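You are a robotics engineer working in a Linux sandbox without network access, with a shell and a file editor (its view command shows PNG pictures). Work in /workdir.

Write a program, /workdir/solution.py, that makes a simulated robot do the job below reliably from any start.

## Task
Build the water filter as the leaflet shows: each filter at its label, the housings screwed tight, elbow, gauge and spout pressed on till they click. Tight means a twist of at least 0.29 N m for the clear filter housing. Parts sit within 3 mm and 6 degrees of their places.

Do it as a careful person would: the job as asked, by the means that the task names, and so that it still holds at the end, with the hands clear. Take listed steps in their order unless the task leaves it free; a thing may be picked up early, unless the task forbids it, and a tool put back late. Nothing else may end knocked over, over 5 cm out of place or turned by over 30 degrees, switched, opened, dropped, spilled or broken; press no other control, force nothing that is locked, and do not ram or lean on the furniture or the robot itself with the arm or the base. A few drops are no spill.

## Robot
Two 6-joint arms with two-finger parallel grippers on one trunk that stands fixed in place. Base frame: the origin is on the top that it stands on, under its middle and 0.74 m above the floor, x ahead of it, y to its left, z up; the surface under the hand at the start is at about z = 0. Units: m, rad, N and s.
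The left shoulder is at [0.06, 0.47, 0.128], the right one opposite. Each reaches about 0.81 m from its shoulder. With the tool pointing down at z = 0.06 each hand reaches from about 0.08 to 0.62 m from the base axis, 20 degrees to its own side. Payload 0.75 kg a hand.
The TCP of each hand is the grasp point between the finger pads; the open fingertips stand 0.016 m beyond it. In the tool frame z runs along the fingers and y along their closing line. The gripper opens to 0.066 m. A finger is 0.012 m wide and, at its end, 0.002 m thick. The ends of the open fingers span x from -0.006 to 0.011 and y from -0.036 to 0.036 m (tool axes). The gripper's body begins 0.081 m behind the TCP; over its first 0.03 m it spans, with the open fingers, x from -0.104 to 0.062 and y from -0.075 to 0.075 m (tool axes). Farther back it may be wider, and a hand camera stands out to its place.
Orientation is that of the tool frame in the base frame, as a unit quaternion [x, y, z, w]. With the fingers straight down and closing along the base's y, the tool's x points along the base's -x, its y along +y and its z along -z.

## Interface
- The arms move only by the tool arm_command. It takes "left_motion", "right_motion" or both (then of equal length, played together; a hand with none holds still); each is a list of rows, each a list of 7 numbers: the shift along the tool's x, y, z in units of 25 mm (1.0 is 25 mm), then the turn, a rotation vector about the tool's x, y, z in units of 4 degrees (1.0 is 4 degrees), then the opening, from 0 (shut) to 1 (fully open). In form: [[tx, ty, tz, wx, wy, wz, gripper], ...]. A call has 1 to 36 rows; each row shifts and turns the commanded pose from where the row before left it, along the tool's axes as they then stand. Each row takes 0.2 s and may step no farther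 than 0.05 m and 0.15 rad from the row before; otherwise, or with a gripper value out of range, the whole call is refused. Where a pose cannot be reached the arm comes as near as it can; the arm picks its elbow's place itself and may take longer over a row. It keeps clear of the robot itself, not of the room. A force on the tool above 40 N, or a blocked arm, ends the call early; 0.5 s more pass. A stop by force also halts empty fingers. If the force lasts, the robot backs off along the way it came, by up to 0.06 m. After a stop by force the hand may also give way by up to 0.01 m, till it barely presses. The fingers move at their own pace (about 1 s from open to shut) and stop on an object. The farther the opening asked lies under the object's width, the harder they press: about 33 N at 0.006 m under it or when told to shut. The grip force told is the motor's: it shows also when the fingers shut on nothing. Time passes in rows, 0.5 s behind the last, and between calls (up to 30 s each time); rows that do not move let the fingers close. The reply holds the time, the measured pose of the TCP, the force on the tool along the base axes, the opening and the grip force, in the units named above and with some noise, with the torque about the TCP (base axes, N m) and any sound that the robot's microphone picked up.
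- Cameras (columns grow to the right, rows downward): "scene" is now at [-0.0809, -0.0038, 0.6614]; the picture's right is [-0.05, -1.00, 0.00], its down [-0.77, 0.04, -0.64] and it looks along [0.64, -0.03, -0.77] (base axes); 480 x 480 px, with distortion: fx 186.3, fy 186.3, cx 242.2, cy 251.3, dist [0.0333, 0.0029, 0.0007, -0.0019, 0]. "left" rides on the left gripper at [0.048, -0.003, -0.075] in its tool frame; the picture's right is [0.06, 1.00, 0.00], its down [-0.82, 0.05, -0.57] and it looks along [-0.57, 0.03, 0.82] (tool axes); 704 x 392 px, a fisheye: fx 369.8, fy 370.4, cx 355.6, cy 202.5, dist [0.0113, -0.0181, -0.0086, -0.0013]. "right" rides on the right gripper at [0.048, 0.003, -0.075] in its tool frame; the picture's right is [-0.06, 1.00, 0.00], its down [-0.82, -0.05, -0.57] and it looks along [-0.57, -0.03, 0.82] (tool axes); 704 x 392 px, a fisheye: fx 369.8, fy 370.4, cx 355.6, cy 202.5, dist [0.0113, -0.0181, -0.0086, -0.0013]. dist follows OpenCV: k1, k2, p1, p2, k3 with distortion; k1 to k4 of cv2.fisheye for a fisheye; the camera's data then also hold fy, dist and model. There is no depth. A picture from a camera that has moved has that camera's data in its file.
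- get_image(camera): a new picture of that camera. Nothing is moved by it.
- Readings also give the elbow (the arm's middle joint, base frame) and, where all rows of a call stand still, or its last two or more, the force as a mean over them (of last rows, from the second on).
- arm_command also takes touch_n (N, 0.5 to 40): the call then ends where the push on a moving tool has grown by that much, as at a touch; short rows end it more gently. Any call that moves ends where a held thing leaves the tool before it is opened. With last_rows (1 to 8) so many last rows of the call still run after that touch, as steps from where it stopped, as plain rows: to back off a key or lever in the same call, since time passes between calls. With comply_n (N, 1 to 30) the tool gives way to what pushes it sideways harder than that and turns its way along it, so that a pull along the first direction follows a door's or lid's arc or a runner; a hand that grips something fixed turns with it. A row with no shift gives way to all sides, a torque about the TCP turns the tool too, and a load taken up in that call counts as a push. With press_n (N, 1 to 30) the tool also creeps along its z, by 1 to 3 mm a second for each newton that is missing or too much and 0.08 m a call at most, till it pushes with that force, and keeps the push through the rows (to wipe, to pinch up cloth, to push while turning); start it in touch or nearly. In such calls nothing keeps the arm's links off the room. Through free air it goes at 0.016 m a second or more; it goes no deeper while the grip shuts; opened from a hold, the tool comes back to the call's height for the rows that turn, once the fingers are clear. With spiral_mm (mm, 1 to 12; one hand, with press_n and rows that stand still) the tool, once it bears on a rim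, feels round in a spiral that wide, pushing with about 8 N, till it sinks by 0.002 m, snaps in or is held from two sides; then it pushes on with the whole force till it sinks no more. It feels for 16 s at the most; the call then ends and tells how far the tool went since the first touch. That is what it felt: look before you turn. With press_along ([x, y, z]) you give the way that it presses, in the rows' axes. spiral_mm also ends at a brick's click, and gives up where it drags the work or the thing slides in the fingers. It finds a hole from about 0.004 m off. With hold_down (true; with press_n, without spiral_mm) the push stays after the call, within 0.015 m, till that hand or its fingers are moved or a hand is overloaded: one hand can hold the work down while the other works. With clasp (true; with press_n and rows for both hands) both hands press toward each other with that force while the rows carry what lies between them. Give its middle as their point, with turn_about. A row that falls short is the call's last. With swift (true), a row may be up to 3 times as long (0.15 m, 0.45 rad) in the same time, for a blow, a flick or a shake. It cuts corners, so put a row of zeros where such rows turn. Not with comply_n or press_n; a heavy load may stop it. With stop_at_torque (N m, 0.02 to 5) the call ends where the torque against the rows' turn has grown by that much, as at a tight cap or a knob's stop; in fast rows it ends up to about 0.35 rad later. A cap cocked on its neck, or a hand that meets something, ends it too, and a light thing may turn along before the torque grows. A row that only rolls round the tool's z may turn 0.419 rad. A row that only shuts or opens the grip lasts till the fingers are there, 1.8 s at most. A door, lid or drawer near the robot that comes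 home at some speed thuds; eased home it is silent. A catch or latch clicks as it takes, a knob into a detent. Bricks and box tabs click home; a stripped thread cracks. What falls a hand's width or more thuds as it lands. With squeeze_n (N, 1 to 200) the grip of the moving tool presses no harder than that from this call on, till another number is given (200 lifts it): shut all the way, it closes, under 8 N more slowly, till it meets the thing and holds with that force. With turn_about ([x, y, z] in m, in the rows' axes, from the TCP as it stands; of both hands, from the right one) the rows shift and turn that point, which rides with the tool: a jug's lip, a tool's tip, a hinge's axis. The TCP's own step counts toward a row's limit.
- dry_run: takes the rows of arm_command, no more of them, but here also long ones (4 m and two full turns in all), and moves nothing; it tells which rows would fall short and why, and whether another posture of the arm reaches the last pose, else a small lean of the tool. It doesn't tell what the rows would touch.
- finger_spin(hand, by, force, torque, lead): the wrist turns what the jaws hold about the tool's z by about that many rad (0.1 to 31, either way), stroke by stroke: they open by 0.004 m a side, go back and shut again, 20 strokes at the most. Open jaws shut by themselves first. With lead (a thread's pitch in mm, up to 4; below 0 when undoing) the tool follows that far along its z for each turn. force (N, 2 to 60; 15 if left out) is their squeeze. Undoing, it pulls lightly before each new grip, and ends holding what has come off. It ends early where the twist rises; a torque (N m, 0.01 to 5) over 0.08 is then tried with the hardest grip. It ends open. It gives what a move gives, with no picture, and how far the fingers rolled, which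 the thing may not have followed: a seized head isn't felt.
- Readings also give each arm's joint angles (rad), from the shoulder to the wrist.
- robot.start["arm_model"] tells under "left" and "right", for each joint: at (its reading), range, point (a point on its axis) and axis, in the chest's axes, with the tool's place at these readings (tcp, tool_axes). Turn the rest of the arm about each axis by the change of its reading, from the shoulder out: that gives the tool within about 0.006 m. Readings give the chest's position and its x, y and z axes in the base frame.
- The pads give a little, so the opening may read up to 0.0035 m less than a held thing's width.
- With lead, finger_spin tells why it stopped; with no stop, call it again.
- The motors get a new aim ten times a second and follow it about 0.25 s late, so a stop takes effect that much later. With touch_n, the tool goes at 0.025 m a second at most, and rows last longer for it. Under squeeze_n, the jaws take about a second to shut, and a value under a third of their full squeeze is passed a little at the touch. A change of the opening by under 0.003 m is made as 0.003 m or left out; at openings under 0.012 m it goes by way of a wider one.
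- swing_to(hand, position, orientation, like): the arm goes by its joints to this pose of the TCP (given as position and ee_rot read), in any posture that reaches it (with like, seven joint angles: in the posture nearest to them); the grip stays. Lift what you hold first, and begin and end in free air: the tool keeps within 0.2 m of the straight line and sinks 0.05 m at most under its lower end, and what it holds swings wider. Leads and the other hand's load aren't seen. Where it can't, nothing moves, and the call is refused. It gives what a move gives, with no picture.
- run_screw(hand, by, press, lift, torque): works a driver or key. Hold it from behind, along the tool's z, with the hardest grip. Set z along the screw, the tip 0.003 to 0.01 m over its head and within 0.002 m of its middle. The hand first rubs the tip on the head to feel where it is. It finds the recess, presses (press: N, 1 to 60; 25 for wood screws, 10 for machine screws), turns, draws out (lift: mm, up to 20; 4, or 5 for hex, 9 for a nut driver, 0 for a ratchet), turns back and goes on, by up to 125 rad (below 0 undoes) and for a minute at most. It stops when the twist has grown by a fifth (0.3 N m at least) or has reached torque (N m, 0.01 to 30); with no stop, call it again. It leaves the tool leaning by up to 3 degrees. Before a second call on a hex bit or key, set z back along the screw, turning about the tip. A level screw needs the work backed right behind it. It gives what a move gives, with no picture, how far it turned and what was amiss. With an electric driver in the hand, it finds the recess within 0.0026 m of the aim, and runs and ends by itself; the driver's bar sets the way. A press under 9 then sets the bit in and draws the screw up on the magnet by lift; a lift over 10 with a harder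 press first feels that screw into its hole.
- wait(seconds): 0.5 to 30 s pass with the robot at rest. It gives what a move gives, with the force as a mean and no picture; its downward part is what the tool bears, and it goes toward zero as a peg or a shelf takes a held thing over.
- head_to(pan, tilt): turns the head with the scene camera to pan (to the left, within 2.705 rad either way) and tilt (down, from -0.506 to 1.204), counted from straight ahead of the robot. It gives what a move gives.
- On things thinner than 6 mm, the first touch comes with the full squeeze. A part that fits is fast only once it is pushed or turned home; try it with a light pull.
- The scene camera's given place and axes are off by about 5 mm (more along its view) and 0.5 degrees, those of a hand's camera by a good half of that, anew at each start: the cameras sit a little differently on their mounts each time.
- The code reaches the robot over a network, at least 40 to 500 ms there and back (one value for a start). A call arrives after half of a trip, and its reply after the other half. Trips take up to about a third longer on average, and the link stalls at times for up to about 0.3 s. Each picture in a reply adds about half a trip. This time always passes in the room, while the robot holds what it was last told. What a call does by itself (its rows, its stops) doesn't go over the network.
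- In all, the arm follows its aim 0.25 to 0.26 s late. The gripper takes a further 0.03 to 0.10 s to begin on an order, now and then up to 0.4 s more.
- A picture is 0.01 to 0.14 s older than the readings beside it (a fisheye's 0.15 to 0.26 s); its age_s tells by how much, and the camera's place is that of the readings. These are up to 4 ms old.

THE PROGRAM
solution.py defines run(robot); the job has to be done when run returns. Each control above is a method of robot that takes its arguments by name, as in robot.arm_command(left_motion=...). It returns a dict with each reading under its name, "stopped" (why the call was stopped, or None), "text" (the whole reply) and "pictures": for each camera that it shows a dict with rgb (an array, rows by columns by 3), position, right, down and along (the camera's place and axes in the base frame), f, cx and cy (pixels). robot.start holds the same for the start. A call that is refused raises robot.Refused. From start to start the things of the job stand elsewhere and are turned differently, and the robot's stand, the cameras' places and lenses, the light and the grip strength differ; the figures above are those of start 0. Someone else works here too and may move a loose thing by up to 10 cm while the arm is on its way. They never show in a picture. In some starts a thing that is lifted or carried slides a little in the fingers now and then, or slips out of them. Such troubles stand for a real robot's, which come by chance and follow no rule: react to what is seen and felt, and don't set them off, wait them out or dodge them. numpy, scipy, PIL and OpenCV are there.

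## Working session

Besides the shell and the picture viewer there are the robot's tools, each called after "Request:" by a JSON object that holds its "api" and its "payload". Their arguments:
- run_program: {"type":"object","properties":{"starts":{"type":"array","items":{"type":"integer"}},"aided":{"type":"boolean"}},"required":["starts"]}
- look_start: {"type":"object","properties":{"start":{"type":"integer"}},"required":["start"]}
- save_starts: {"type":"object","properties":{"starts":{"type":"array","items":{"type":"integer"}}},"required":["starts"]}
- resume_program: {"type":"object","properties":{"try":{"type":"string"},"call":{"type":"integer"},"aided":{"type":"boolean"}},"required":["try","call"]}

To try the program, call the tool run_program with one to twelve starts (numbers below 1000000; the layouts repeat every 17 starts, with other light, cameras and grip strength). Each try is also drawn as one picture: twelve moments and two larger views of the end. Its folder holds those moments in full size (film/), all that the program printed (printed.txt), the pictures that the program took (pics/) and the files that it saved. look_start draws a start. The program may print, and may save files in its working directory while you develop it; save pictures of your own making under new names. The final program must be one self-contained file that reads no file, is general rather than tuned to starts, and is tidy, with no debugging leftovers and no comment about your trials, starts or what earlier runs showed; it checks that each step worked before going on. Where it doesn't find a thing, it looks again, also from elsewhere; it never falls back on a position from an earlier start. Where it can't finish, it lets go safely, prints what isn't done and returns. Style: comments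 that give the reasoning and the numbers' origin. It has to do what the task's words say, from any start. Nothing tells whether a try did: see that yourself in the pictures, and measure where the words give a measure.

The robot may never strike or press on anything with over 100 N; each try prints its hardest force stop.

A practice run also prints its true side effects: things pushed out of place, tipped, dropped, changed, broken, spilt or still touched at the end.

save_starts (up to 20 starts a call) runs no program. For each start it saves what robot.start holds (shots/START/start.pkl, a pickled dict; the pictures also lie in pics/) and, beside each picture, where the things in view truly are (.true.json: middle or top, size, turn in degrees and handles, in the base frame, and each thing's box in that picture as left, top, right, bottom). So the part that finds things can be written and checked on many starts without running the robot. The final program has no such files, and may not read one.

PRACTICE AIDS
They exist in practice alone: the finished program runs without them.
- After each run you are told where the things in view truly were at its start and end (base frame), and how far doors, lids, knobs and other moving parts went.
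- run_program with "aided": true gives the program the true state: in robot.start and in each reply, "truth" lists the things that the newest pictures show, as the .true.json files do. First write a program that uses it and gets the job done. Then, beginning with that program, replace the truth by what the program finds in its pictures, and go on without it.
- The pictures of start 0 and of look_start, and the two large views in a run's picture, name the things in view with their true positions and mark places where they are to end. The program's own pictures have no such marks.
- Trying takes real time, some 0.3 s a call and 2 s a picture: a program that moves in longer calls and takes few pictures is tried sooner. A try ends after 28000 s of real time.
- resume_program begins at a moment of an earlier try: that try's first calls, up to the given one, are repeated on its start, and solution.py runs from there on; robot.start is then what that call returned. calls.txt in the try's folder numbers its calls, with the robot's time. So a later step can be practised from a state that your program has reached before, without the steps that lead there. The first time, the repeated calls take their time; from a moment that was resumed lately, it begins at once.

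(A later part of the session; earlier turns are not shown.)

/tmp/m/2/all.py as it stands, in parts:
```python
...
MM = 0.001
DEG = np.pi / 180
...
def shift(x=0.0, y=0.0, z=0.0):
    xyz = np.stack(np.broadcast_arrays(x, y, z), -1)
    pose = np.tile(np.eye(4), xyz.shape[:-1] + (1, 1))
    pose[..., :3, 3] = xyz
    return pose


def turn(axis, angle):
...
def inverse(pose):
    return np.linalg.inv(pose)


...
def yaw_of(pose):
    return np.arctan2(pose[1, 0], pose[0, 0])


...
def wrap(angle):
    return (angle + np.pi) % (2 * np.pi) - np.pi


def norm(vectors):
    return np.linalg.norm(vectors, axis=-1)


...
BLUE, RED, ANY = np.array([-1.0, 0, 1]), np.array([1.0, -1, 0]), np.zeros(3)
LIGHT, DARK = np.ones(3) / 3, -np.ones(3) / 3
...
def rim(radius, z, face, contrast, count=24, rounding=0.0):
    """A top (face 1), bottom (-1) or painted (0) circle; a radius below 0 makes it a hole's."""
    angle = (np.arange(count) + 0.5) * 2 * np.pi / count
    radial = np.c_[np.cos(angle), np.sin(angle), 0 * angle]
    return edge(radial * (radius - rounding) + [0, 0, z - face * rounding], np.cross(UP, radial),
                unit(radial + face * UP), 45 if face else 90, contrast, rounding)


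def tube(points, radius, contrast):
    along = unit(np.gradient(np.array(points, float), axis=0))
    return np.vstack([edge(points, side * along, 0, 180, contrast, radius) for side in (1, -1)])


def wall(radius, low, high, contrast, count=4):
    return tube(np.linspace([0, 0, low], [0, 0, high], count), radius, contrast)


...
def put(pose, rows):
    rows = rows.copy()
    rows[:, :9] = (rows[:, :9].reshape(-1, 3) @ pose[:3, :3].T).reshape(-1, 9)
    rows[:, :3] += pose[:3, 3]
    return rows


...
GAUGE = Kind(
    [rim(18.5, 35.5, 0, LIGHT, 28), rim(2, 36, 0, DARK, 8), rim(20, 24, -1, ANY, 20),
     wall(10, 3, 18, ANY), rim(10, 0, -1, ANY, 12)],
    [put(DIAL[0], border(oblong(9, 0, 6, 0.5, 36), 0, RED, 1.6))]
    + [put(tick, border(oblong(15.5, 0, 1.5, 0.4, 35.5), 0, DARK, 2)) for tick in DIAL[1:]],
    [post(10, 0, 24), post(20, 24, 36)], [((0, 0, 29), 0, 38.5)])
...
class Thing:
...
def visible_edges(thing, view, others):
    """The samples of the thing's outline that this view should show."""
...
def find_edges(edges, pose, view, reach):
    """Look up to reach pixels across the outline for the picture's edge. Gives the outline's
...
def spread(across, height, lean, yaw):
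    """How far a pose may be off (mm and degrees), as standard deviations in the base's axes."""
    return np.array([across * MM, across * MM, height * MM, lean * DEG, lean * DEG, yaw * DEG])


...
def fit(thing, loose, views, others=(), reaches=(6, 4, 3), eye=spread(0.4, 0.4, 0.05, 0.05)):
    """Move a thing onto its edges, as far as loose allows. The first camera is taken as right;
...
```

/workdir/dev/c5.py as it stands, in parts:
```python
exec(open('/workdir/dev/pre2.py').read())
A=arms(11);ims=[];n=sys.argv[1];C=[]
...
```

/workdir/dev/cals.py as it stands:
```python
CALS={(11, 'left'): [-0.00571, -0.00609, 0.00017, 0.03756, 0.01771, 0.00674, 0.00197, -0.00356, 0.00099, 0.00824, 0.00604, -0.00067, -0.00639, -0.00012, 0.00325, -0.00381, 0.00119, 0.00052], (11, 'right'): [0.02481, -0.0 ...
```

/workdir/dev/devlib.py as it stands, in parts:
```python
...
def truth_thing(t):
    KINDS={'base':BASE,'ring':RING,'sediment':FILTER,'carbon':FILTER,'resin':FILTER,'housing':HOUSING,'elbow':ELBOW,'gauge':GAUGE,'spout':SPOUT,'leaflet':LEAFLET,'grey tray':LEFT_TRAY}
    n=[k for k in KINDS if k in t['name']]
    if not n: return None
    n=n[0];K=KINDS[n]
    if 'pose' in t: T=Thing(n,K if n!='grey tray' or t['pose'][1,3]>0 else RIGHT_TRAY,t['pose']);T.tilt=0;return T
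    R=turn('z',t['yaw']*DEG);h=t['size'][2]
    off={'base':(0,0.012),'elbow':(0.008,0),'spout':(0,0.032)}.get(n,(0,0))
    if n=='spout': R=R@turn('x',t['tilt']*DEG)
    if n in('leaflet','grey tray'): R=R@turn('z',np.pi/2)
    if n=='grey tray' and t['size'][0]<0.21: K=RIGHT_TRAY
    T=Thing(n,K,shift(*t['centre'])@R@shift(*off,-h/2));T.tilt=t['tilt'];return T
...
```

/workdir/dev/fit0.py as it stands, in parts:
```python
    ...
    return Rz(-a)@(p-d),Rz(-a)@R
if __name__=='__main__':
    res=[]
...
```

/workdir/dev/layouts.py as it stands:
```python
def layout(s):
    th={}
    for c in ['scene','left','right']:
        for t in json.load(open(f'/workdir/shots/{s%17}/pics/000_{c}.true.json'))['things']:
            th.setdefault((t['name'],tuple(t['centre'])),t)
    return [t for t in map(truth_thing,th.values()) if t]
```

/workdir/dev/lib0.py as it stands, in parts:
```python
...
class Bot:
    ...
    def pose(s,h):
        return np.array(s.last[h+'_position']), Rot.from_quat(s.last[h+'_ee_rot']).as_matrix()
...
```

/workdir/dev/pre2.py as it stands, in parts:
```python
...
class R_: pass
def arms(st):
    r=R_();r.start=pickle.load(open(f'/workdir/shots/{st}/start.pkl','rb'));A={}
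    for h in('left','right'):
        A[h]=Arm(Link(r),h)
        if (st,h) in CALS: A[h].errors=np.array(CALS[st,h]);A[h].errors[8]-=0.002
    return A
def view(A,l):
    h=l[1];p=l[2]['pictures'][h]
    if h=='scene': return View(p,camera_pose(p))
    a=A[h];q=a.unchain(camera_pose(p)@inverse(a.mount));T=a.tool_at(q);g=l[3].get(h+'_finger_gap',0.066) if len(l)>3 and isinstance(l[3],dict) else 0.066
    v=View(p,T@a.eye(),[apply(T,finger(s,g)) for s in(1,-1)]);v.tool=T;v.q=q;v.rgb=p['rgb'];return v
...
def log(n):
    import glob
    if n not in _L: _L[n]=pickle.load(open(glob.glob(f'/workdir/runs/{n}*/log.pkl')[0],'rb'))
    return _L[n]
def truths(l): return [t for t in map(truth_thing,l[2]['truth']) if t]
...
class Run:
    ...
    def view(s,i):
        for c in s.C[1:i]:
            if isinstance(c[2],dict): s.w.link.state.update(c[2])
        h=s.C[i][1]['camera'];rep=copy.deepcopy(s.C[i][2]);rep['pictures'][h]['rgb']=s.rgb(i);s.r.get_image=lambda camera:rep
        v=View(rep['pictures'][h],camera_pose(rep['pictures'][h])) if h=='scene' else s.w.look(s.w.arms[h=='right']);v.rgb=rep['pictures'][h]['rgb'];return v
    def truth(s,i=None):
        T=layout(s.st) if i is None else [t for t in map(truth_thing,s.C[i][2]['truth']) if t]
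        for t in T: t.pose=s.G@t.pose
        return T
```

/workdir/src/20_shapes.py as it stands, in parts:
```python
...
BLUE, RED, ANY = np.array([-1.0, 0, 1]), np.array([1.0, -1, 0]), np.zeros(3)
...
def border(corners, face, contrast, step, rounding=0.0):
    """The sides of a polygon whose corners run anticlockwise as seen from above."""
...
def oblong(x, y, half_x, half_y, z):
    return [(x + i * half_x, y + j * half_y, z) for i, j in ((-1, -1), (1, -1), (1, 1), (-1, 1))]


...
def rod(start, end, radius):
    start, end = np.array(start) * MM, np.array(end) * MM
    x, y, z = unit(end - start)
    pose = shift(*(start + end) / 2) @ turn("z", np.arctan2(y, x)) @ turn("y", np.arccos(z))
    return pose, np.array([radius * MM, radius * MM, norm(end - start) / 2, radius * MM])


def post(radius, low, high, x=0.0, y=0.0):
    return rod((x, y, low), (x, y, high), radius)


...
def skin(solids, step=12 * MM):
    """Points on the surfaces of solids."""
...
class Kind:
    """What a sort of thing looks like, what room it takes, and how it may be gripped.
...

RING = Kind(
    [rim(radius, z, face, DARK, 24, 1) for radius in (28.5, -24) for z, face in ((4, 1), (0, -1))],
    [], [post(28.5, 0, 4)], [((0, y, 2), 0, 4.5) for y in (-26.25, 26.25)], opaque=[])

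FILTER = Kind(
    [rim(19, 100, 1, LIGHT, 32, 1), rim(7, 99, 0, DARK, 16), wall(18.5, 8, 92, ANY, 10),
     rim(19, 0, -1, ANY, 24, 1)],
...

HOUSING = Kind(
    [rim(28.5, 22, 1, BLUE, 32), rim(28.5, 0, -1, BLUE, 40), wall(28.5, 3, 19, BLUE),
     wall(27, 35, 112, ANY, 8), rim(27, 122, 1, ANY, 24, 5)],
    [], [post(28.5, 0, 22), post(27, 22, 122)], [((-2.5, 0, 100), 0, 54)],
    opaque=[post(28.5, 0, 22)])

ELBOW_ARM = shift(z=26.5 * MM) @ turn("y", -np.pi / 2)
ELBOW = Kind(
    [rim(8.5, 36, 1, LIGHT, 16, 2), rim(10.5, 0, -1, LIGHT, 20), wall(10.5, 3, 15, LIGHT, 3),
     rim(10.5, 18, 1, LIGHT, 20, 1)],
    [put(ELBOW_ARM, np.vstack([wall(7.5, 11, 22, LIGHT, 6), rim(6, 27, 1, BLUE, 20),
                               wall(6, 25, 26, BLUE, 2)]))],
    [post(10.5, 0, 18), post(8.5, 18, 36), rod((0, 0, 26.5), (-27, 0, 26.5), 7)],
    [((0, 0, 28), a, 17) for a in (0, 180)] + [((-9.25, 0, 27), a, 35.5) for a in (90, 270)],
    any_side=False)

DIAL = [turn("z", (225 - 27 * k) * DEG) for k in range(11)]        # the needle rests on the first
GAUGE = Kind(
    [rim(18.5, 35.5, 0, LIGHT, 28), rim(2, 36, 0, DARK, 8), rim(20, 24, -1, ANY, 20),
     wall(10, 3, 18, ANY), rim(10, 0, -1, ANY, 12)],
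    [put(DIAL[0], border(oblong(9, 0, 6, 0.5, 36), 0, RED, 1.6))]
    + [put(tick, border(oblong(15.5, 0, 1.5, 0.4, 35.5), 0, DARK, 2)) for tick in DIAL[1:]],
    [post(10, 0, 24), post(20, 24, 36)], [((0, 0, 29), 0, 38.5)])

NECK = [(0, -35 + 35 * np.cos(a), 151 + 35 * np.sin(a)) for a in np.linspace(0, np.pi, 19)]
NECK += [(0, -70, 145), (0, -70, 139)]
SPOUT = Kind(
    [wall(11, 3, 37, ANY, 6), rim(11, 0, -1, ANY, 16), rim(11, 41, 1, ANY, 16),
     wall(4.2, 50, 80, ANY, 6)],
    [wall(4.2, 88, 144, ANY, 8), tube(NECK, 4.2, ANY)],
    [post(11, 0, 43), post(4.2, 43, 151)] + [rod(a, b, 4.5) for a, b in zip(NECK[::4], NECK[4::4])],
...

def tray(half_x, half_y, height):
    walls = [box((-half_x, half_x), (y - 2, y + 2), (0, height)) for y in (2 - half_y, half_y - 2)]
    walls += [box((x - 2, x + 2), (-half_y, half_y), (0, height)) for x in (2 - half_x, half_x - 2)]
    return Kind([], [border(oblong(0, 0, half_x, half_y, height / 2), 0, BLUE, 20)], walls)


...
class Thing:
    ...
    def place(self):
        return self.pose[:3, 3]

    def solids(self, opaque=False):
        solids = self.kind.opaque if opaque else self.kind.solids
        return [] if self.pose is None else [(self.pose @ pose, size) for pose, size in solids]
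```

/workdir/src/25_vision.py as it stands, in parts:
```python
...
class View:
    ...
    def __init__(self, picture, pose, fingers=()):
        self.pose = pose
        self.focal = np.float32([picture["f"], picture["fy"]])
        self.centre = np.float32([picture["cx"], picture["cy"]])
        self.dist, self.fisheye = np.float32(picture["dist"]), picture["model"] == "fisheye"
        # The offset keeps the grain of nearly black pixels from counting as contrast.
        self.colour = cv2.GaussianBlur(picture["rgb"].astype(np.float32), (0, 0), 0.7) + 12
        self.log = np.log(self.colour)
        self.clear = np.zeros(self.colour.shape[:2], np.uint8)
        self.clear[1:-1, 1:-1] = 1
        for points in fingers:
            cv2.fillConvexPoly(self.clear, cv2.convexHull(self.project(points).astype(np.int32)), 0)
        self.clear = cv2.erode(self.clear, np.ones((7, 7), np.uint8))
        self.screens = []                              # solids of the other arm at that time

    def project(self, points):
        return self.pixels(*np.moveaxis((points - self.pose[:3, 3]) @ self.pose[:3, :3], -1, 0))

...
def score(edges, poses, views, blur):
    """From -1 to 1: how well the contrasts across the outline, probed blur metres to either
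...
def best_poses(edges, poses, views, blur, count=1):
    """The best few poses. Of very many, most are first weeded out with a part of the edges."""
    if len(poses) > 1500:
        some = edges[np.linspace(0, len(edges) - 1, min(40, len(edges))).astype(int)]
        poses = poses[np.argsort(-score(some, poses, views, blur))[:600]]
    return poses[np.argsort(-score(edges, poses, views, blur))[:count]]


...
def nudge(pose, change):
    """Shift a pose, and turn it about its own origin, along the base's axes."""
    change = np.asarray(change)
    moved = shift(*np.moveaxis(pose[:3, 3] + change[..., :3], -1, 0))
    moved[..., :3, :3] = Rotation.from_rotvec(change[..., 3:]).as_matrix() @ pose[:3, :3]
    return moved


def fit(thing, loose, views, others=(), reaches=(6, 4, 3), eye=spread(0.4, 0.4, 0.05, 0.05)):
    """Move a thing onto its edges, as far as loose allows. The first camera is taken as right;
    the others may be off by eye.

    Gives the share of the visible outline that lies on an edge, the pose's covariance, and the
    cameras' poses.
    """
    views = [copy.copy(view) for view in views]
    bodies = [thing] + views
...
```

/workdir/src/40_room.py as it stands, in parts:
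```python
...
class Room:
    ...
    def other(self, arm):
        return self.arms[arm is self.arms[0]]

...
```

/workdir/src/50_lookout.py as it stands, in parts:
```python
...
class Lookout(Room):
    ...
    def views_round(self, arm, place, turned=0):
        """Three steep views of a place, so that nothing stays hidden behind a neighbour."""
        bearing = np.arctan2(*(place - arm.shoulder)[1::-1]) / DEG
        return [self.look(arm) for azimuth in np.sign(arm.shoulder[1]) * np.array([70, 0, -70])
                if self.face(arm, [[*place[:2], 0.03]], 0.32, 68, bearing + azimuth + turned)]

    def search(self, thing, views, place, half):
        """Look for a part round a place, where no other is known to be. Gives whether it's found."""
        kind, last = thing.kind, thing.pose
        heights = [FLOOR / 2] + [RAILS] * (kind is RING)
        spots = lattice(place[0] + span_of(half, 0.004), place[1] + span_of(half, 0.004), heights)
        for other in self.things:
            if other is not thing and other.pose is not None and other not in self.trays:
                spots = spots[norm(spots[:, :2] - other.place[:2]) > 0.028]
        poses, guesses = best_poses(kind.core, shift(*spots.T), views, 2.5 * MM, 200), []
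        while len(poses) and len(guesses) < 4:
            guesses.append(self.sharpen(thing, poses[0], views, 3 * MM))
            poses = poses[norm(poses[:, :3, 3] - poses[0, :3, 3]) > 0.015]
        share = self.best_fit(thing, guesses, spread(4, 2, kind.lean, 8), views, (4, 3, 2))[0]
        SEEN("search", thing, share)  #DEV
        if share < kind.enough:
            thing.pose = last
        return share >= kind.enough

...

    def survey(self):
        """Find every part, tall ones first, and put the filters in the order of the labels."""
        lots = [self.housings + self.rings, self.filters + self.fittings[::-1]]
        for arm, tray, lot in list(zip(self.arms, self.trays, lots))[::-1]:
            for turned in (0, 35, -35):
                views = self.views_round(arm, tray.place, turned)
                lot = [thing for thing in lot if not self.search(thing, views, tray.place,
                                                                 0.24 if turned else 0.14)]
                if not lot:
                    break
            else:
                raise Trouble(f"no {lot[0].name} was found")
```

View /tmp/a.png

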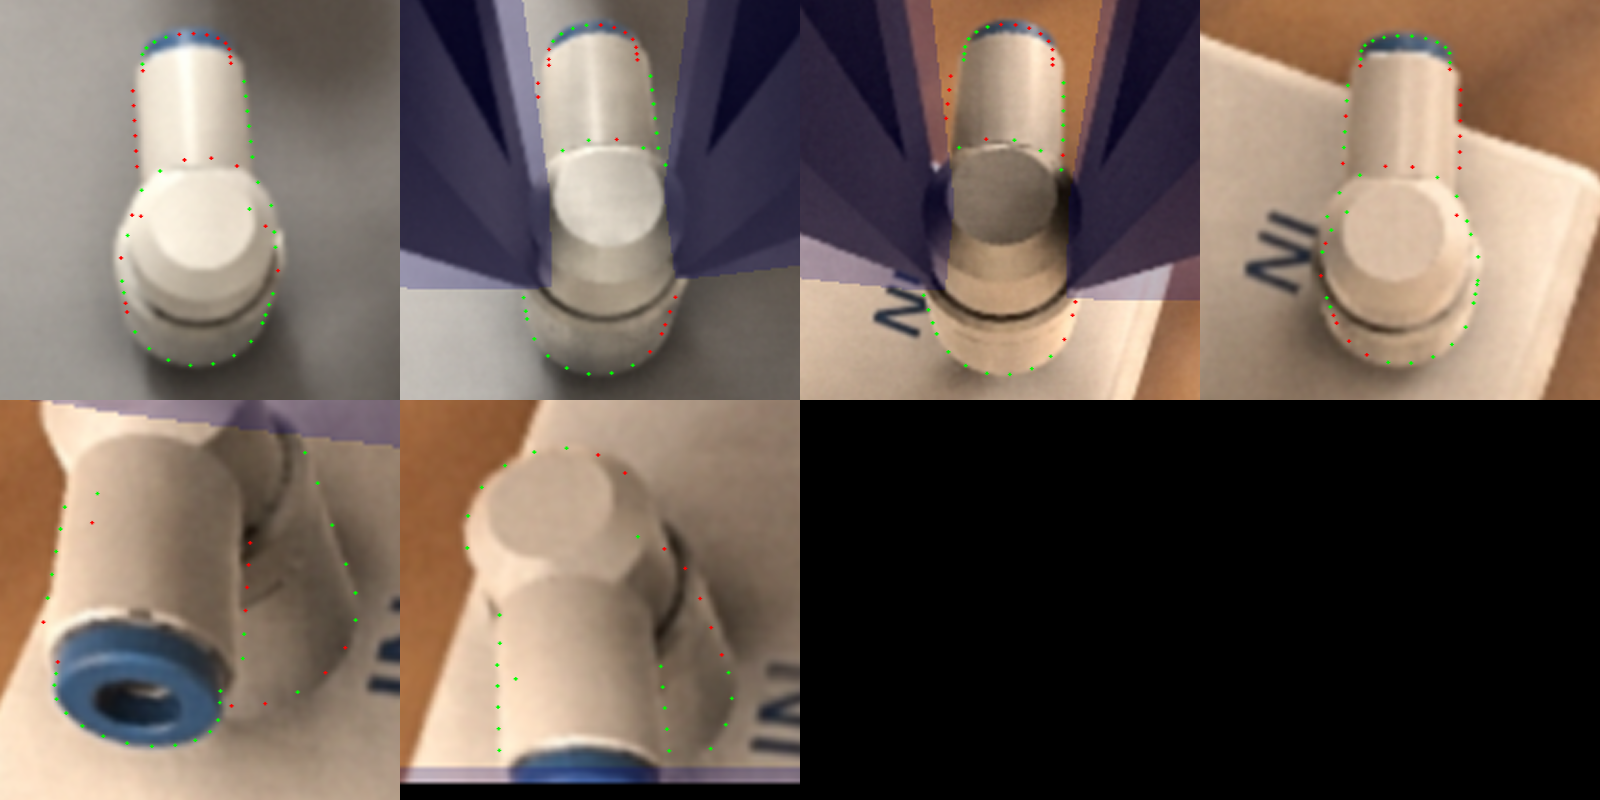

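```bash
cd /workdir && cat > dev/dims.py <<'E'
exec(open('/workdir/dev/pre2.py').read())
MODELS={
'elbow':(dict(rt=5.8,zs=32.5,rb=8.5,rk=10.5,zk=18,rf=10.5,ra=7,za=26.5,la=24,rc=6,lc=27.5,rh=3.2),lambda p:[
   rim(p.rt,36,0,LIGHT,16),rim(p.rb,p.zs,1,LIGHT,16),rim(p.rk,p.zk,1,LIGHT,20,1),wall((p.rk+p.rf)/2,3,15,LIGHT,3),rim(p.rf,0,-1,LIGHT,20),
   put(shift(z=p.za*MM)@turn('y',-np.pi/2),np.vstack([wall(p.ra,11,22,LIGHT,6),rim(p.rc,p.lc,1,BLUE,20),rim(-p.rc,p.la,0,BLUE,20)]))]),
'ring':(dict(ro=28.5,ri=24,rd=1),lambda p:[rim(r,z,f,DARK,24,p.rd) for r in(p.ro,-p.ri) for z,f in((4,1),(0,-1))]),
'sediment':(dict(rt=19,rd=1,rb=7,zb=99,rw=18.5,rf=19),lambda p:[rim(p.rt,100,1,LIGHT,32,p.rd),rim(p.rb,p.zb,0,DARK,16),wall(p.rw,8,92,ANY,10),rim(p.rf,0,-1,ANY,24,p.rd)]),
'housing':(dict(rc=28.5,zc=22,rw=27,rd=5),lambda p:[rim(p.rc,p.zc,1,BLUE,32),rim(p.rc,0,-1,BLUE,40),wall(p.rc,3,19,BLUE),wall(p.rw,35,112,ANY,8),rim(p.rw,122,1,ANY,24,p.rd)]),
'gauge':(dict(rd=18.5,zd=35.5,rh=2,rb=20,zb=24,rf=10),lambda p:[rim(p.rd,p.zd,0,LIGHT,28),rim(p.rh,36,0,DARK,8),rim(p.rb,p.zb,-1,ANY,20),wall(p.rf,3,18,ANY),rim(p.rf,0,-1,ANY,12),GAUGE.edges[len(GAUGE.core):]]),
'spout':(dict(rf=11,zf=41,rt=4.2,R=35,zc=151),lambda p:[wall(p.rf,3,37,ANY,6),rim(p.rf,0,-1,ANY,16),rim(p.rf,p.zf,1,ANY,16),wall(p.rt,50,144,ANY,14),tube([(0,-p.R+p.R*np.cos(a),p.zc+p.R*np.sin(a)) for a in np.linspace(0,np.pi,19)]+[(0,-2*p.R,143)],p.rt,ANY)]),
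}
def tune(n,C):
    P,f=MODELS[n];P=dict(P);K=copy.copy(C[0][1].kind)
    def value(P):
        o=R_();o.__dict__=P;K.edges=np.vstack(f(o));tot=[]
        for V,t,T in C:
            u=Thing(n,K,t.pose);O=[x for x in T if x is not t];_,_,poses=fit(u,spread(3,0.5,K.lean,3),V,O,(4,3));offs=[]
            for v,p in zip(V,poses):
                v=copy.copy(v);v.pose=p;e=visible_edges(u,v,O)
                if len(e): _,_,_,off,ok=find_edges(e,u.pose,v,3);offs.append(ok*np.exp(-off**2/2/0.7**2))
            tot.append(np.concatenate(offs).mean())
        return np.mean(tot)
    best=v0=value(P)
    for step in(1.2,0.6,0.3,0.3,0.15):
        for k in P:
            for sg in(1,-1):
                while True:
                    Q=dict(P);Q[k]=round(Q[k]+sg*step,2);v=value(Q)
                    if v>best+0.001: best,P=v,Q
                    else: break
    print(n,len(C),'%.3f -> %.3f'%(v0,best),P,flush=True)
if __name__=='__main__':
  A=arms(11)
  for n in sys.argv[1:]:
    C=[];D=[]
    for run in('009','010','011','012','014','015','016'):
      for i,l in enumerate(log(run)):
        if l[1]=='scene' or not any(t.name==n for t in truths(l)): continue
        v=view(A,l);T=truths(l)
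        for t in [t for t in T if t.name==n]:
            e=visible_edges(t,v,T);d=v.pose[:3,3]-t.place
            if len(C)<16 and len(e)>0.18*len(t.kind.edges) and norm(d)<0.2+t.kind.height*0.8 and t.tilt<6 and all(norm(d-c)>0.03 for c in D):
                if fit(t,spread(3,0.5,t.kind.lean,3),[v],T,(10,8,5,3))[0]>0.45: C.append(([v],t,T));D.append(d)
    tune(n,C)
E
export OMP_NUM_THREADS=1 OPENBLAS_NUM_THREADS=1; python3 dev/dims.py elbow ring sediment & python3 dev/dims.py housing gauge spout; wait
```

```text
housing 16 0.574 -> 0.638 {'rc': 28.8, 'zc': 18.7, 'rw': 27.3, 'rd': 6.2}
elbow 7 0.510 -> 0.665 {'rt': 6.1, 'zs': 33.7, 'rb': 8.2, 'rk': 11.1, 'zk': 19.2, 'rf': 11.25, 'ra': 7, 'za': 27.7, 'la': 23.4, 'rc': 5.4, 'lc': 27.5, 'rh': 3.2}
ring 11 0.683 -> 0.861 {'ro': 29.1, 'ri': 23.7, 'rd': 1.9}
gauge 11 0.722 -> 0.830 {'rd': 18.2, 'zd': 35.8, 'rh': 1.85, 'rb': 20, 'zb': 22.8, 'rf': 11.05}
sediment 11 0.627 -> 0.739 {'rt': 19.45, 'rd': 2.5, 'rb': 7, 'zb': 97.8, 'rw': 19.1, 'rf': 19.3}
spout 16 0.622 -> 0.637 {'rf': 11, 'zf': 42.05, 'rt': 4.2, 'R': 36.2, 'zc': 151}
```

```bash
cd /workdir && python3 - <<'E'
s=open('src/20_shapes.py').read()
a=s.index('RING = Kind(');b=s.index('def tray(')
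s=s[:a]+'''RING = Kind(
    [rim(radius, z, face, DARK, 24, 1.9) for radius in (29, -23.7) for z, face in ((4, 1), (0, -1))],
    [], [post(28.5, 0, 4)], [((0, y, 2), 0, 4.5) for y in (-26.25, 26.25)], opaque=[])

FILTER = Kind(
    [rim(19.3, 100, 1, LIGHT, 32, 2), rim(7, 98, 0, DARK, 16), wall(19, 8, 92, ANY, 10),
     rim(19.2, 0, -1, ANY, 24, 2)],
    [], [post(19, 0, 100)], [((0, 0, 80), 0, 37)])

HOUSING = Kind(
    [rim(28.7, 19, 1, BLUE, 32), rim(28.7, 0, -1, BLUE, 40), wall(28.7, 3, 16, BLUE),
     wall(27.2, 35, 112, ANY, 8), rim(27.2, 122, 1, ANY, 24, 6)],
    [], [post(28.5, 0, 19), post(27, 19, 122)], [((-2.5, 0, 100), 0, 54)], opaque=[post(28.5, 0, 19)])

ELBOW_ARM = shift(z=27.7 * MM) @ turn("y", -np.pi / 2)
ELBOW = Kind(
    [rim(6.1, 36, 0, LIGHT, 12), rim(8.3, 33.5, 1, LIGHT, 20), rim(11.1, 19.2, 1, LIGHT, 20, 1),
     wall(11.1, 3, 15, LIGHT, 3), rim(11.1, 0, -1, LIGHT, 20)],
    [put(ELBOW_ARM, np.vstack([wall(7, 11, 22, LIGHT, 6), rim(5.5, 27.5, 1, BLUE, 20),
                               rim(-5.5, 23.5, 0, BLUE, 20)]))],
    [post(11, 0, 19), post(8.3, 19, 33.5), rod((0, 0, 27.7), (-23, 0, 27.7), 7),
     rod((0, 0, 27.7), (-27, 0, 27.7), 5.5), post(6, 33, 36)],
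    [((0, 0, 28), a, 16.5) for a in (0, 180)] + [((-9.25, 0, 28), a, 35.5) for a in (90, 270)],
    any_side=False)

DIAL = [turn("z", (225 - 27 * k) * DEG) for k in range(11)]        # the needle rests on the first
GAUGE = Kind(
    [rim(18.2, 35.8, 0, LIGHT, 28), rim(1.9, 36, 0, DARK, 8), rim(20, 23, -1, ANY, 20),
     wall(11, 3, 18, ANY), rim(11, 0, -1, ANY, 12)],
    [put(DIAL[0], border(oblong(9, 0, 6, 0.5, 36), 0, RED, 1.6))]
    + [put(tick, border(oblong(15.5, 0, 1.5, 0.4, 35.5), 0, DARK, 2)) for tick in DIAL[1:]],
    [post(11, 0, 23), post(20, 23, 36)], [((0, 0, 29), 0, 38.5)])

NECK = [(0, -36 + 36 * np.cos(a), 151 + 36 * np.sin(a)) for a in np.linspace(0, np.pi, 19)]
NECK += [(0, -72, 145), (0, -72, 139)]
SPOUT = Kind(
    [wall(11, 3, 38, ANY, 6), rim(11, 0, -1, ANY, 16), rim(11, 42, 1, ANY, 16),
     wall(4.2, 50, 144, ANY, 14)],
    [tube(NECK, 4.2, ANY)],
    [post(11, 0, 43), post(4.2, 43, 151)] + [rod(a, b, 4.5) for a, b in zip(NECK[::4], NECK[4::4])],
    [((0, 0, z), 0, 8) for z in (58, 105)], tilts=(55, 65, 75), lean=3)


'''+s[b:]
open('src/20_shapes.py','w').write(s)

s=open('src/25_vision.py').read()
s=s.replace('''        for points in fingers:
            cv2.fillConvexPoly(self.clear, cv2.convexHull(self.project(points).astype(np.int32)), 0)
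        self.clear = cv2.erode(self.clear, np.ones((7, 7), np.uint8))
        self.screens = []                              # solids of the other arm at that time
''','''        self.clear = cv2.erode(self.without(fingers).clear, np.ones((5, 5), np.uint8))
        self.screens = []                              # solids of the other arm at that time

    def without(self, hulls):
        """This view, less what lies behind these sets of points."""
        view = copy.copy(self)
        view.clear = self.clear.copy()
        for points in hulls:
            cv2.fillConvexPoly(view.clear, cv2.convexHull(self.project(points).astype(np.int32)), 0)
        return view
''')
s=s.replace('''def fit(thing,''','''SCATTER = np.random.default_rng(0).normal(size=(360, 6))


def home_in(edges, pose, views, loose, blurs):
    """A better pose within about loose of this one. Round by round, the best poses are
    scattered less widely and scored more sharply."""
    middle, poses = shift(*edges[:, :3].mean(0)), pose[None]
    for blur in blurs:
        changes = np.array_split(SCATTER * loose * (blur / blurs[0]) ** 1.5, len(poses))
        poses = np.concatenate([poses] + [nudge(pose @ middle, change) @ inverse(middle)
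                                          for pose, change in zip(poses, changes)])
        poses = best_poses(edges, poses, views, blur * MM, 5)
    return poses[0]


def best_turn(kind, pose, views):
    """The turn about its own axis in which a thing that isn't round matches best."""
    turns = pose @ turn("z", np.arange(0, 360, 3) * DEG)
    return best_poses(kind.edges[len(kind.core):], turns, views, (3 if kind is SPOUT else 1.5) * MM)[0]


def fit(thing,''')
open('src/25_vision.py','w').write(s)

s=open('src/50_lookout.py').read()
a=s.index('        poses, guesses = best_poses(kind.core');b=s.index('    def survey')
s=s[:a]+'''        hulls = [skin([solid]) for other in self.filters + self.housings if other is not thing
                 for solid in other.solids(opaque=True)]
        masked = [view.without(hulls) for view in views]
        poses, results = best_poses(kind.core, shift(*spots.T), masked, 3 * MM, 300), []
        while len(poses) and len(results) < 6:
            pose = home_in(kind.core, poses[0], masked, spread(2, 1, kind.lean, 0), (2.5, 1.5))
            if not kind.round:
                pose = home_in(kind.edges, best_turn(kind, pose, masked), masked,
                               spread(1, 1, kind.lean / 2, 4), (2.5, 1.5))
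            thing.pose = pose
            share = fit(thing, spread(3, 2, kind.lean, 4), views, self.things, (3, 2))[0]
            results.append((share * score(kind.edges, thing.pose[None], masked, 1.5 * MM)[0], share, thing.pose))
            poses = poses[norm(poses[:, :3, 3] - poses[0, :3, 3]) > 0.015]
        self.results=results #DEV
        merit, share, thing.pose = max(results, key=lambda result: result[0])
        SEEN("search", thing, share)  #DEV
        if share < kind.enough:
            thing.pose = last
        return share >= kind.enough

'''+s[b:]
s=s.replace('np.array([70, 0, -70])','np.array([95, 0, -95])')
open('src/50_lookout.py','w').write(s)
E
cat > dev/c6.py <<'E'
exec(open('/workdir/dev/pre2.py').read())
SEEN=lambda *a:0
for st in map(int,sys.argv[1:]):
    R=Run('018',st);T=R.truth();w=R.w;o=[];t0=time.time()
    for th in w.things[:4]: th.pose=[u for u in T if u.kind is th.kind][0].pose
    for lot,P,tray in((w.filters+w.fittings[::-1],R.pics[13:16],w.trays[1]),(w.housings+w.rings,R.pics[-3:],w.trays[0])):
        V=[R.view(i) for i in P]
        for th in lot:
            w.search(th,V,tray.place,0.14)
            if th in w.filters[:2]+w.rings[:2]+w.housings[:2]: continue
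            def good(p): return any(norm(p[:2,3]-u.place[:2])<0.009 and (th.kind.round or abs(wrap(yaw_of(p)-yaw_of(u.pose)))<0.12) for u in T if u.kind is th.kind)
            g=[(r[0],r[1],k) for k,r in enumerate(w.results) if good(r[2])] or [(0,0,9)];b=[r[:2] for r in w.results if not good(r[2])] or [(0,0)]
            o.append('%s %.2f/%.2f#%d vs %.2f/%.2f'%(th.name[0],*max(g),*max(b)))
    print(st,' | '.join(o).replace('0.','.'),'%.1fs'%(time.time()-t0),flush=True)
E
export OMP_NUM_THREADS=1 OPENBLAS_NUM_THREADS=1; python3 dev/c6.py 0 1 2 3 4 5 & python3 dev/c6.py 7 8 9 10 12 14; wait
```

```text
0 f .72/.89#0 vs .08/.25 | s .46/.83#1 vs .14/.39 | g .41/.78#0 vs .08/.28 | e .33/.73#1 vs .21/.56 | h .47/.82#0 vs .09/.39 | r .82/.95#0 vs .08/.47 4.1s
7 f .70/.87#0 vs .07/.31 | s .46/.79#0 vs .10/.32 | g .42/.80#0 vs .11/.39 | e .37/.73#0 vs .15/.41 | h .42/.72#0 vs .08/.30 | r .76/.90#0 vs .07/.37 4.4s
1 f .61/.77#0 vs .10/.31 | s .42/.76#0 vs .15/.44 | g .43/.83#0 vs .08/.44 | e .30/.65#1 vs .13/.42 | h .39/.75#0 vs .10/.40 | r .78/.93#0 vs .11/.50 3.9s
8 f .65/.80#0 vs .17/.39 | s .35/.67#1 vs .11/.32 | g .31/.74#0 vs .10/.36 | e .00/.00#9 vs .24/.55 | h .46/.83#0 vs .10/.35 | r .75/.91#0 vs .11/.50 4.3s
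2 f .72/.88#0 vs .08/.27 | s .50/.83#2 vs .15/.44 | g .42/.77#0 vs .14/.46 | e .34/.72#0 vs .14/.33 | h .36/.74#0 vs .10/.39 | r .75/.91#0 vs .07/.31 4.1s
9 f .78/.89#0 vs .08/.29 | s .32/.61#0 vs .11/.30 | g .30/.69#0 vs .11/.46 | e .29/.75#0 vs .16/.59 | h .35/.67#0 vs .08/.32 | r .77/.93#0 vs .08/.34 4.0s
3 f .60/.79#0 vs .10/.31 | s .40/.69#0 vs .21/.51 | g .34/.77#0 vs .08/.36 | e .27/.58#1 vs .18/.40 | h .36/.67#0 vs .08/.32 | r .79/.90#0 vs .08/.41 4.0s
10 f .79/.94#0 vs .15/.44 | s .49/.81#0 vs .13/.39 | g .42/.80#0 vs .10/.38 | e .25/.65#0 vs .10/.43 | h .44/.77#0 vs .10/.36 | r .79/.93#0 vs .10/.52 3.9s
4 f .54/.67#0 vs .19/.52 | s .36/.62#1 vs .14/.38 | g .38/.81#0 vs .16/.54 | e .35/.65#0 vs .18/.42 | h .45/.78#0 vs .10/.50 | r .78/.92#0 vs .13/.42 3.8s
12 f .79/.90#0 vs .08/.30 | s .46/.80#0 vs .12/.36 | g .51/.87#0 vs .09/.44 | e .37/.75#0 vs .13/.43 | h .45/.81#0 vs .10/.38 | r .85/.95#0 vs .10/.61 3.7s
5 f .69/.88#0 vs .11/.36 | s .39/.72#0 vs .10/.33 | g .36/.76#0 vs .07/.35 | e .33/.65#0 vs .13/.44 | h .42/.76#0 vs .13/.48 | r .76/.90#0 vs .12/.46 3.9s
14 f .78/.90#0 vs .07/.27 | s .45/.76#4 vs .16/.38 | g .45/.84#0 vs .09/.33 | e .26/.63#0 vs .10/.37 | h .42/.76#0 vs .11/.41 | r .79/.92#0 vs .06/.33 3.9s
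```

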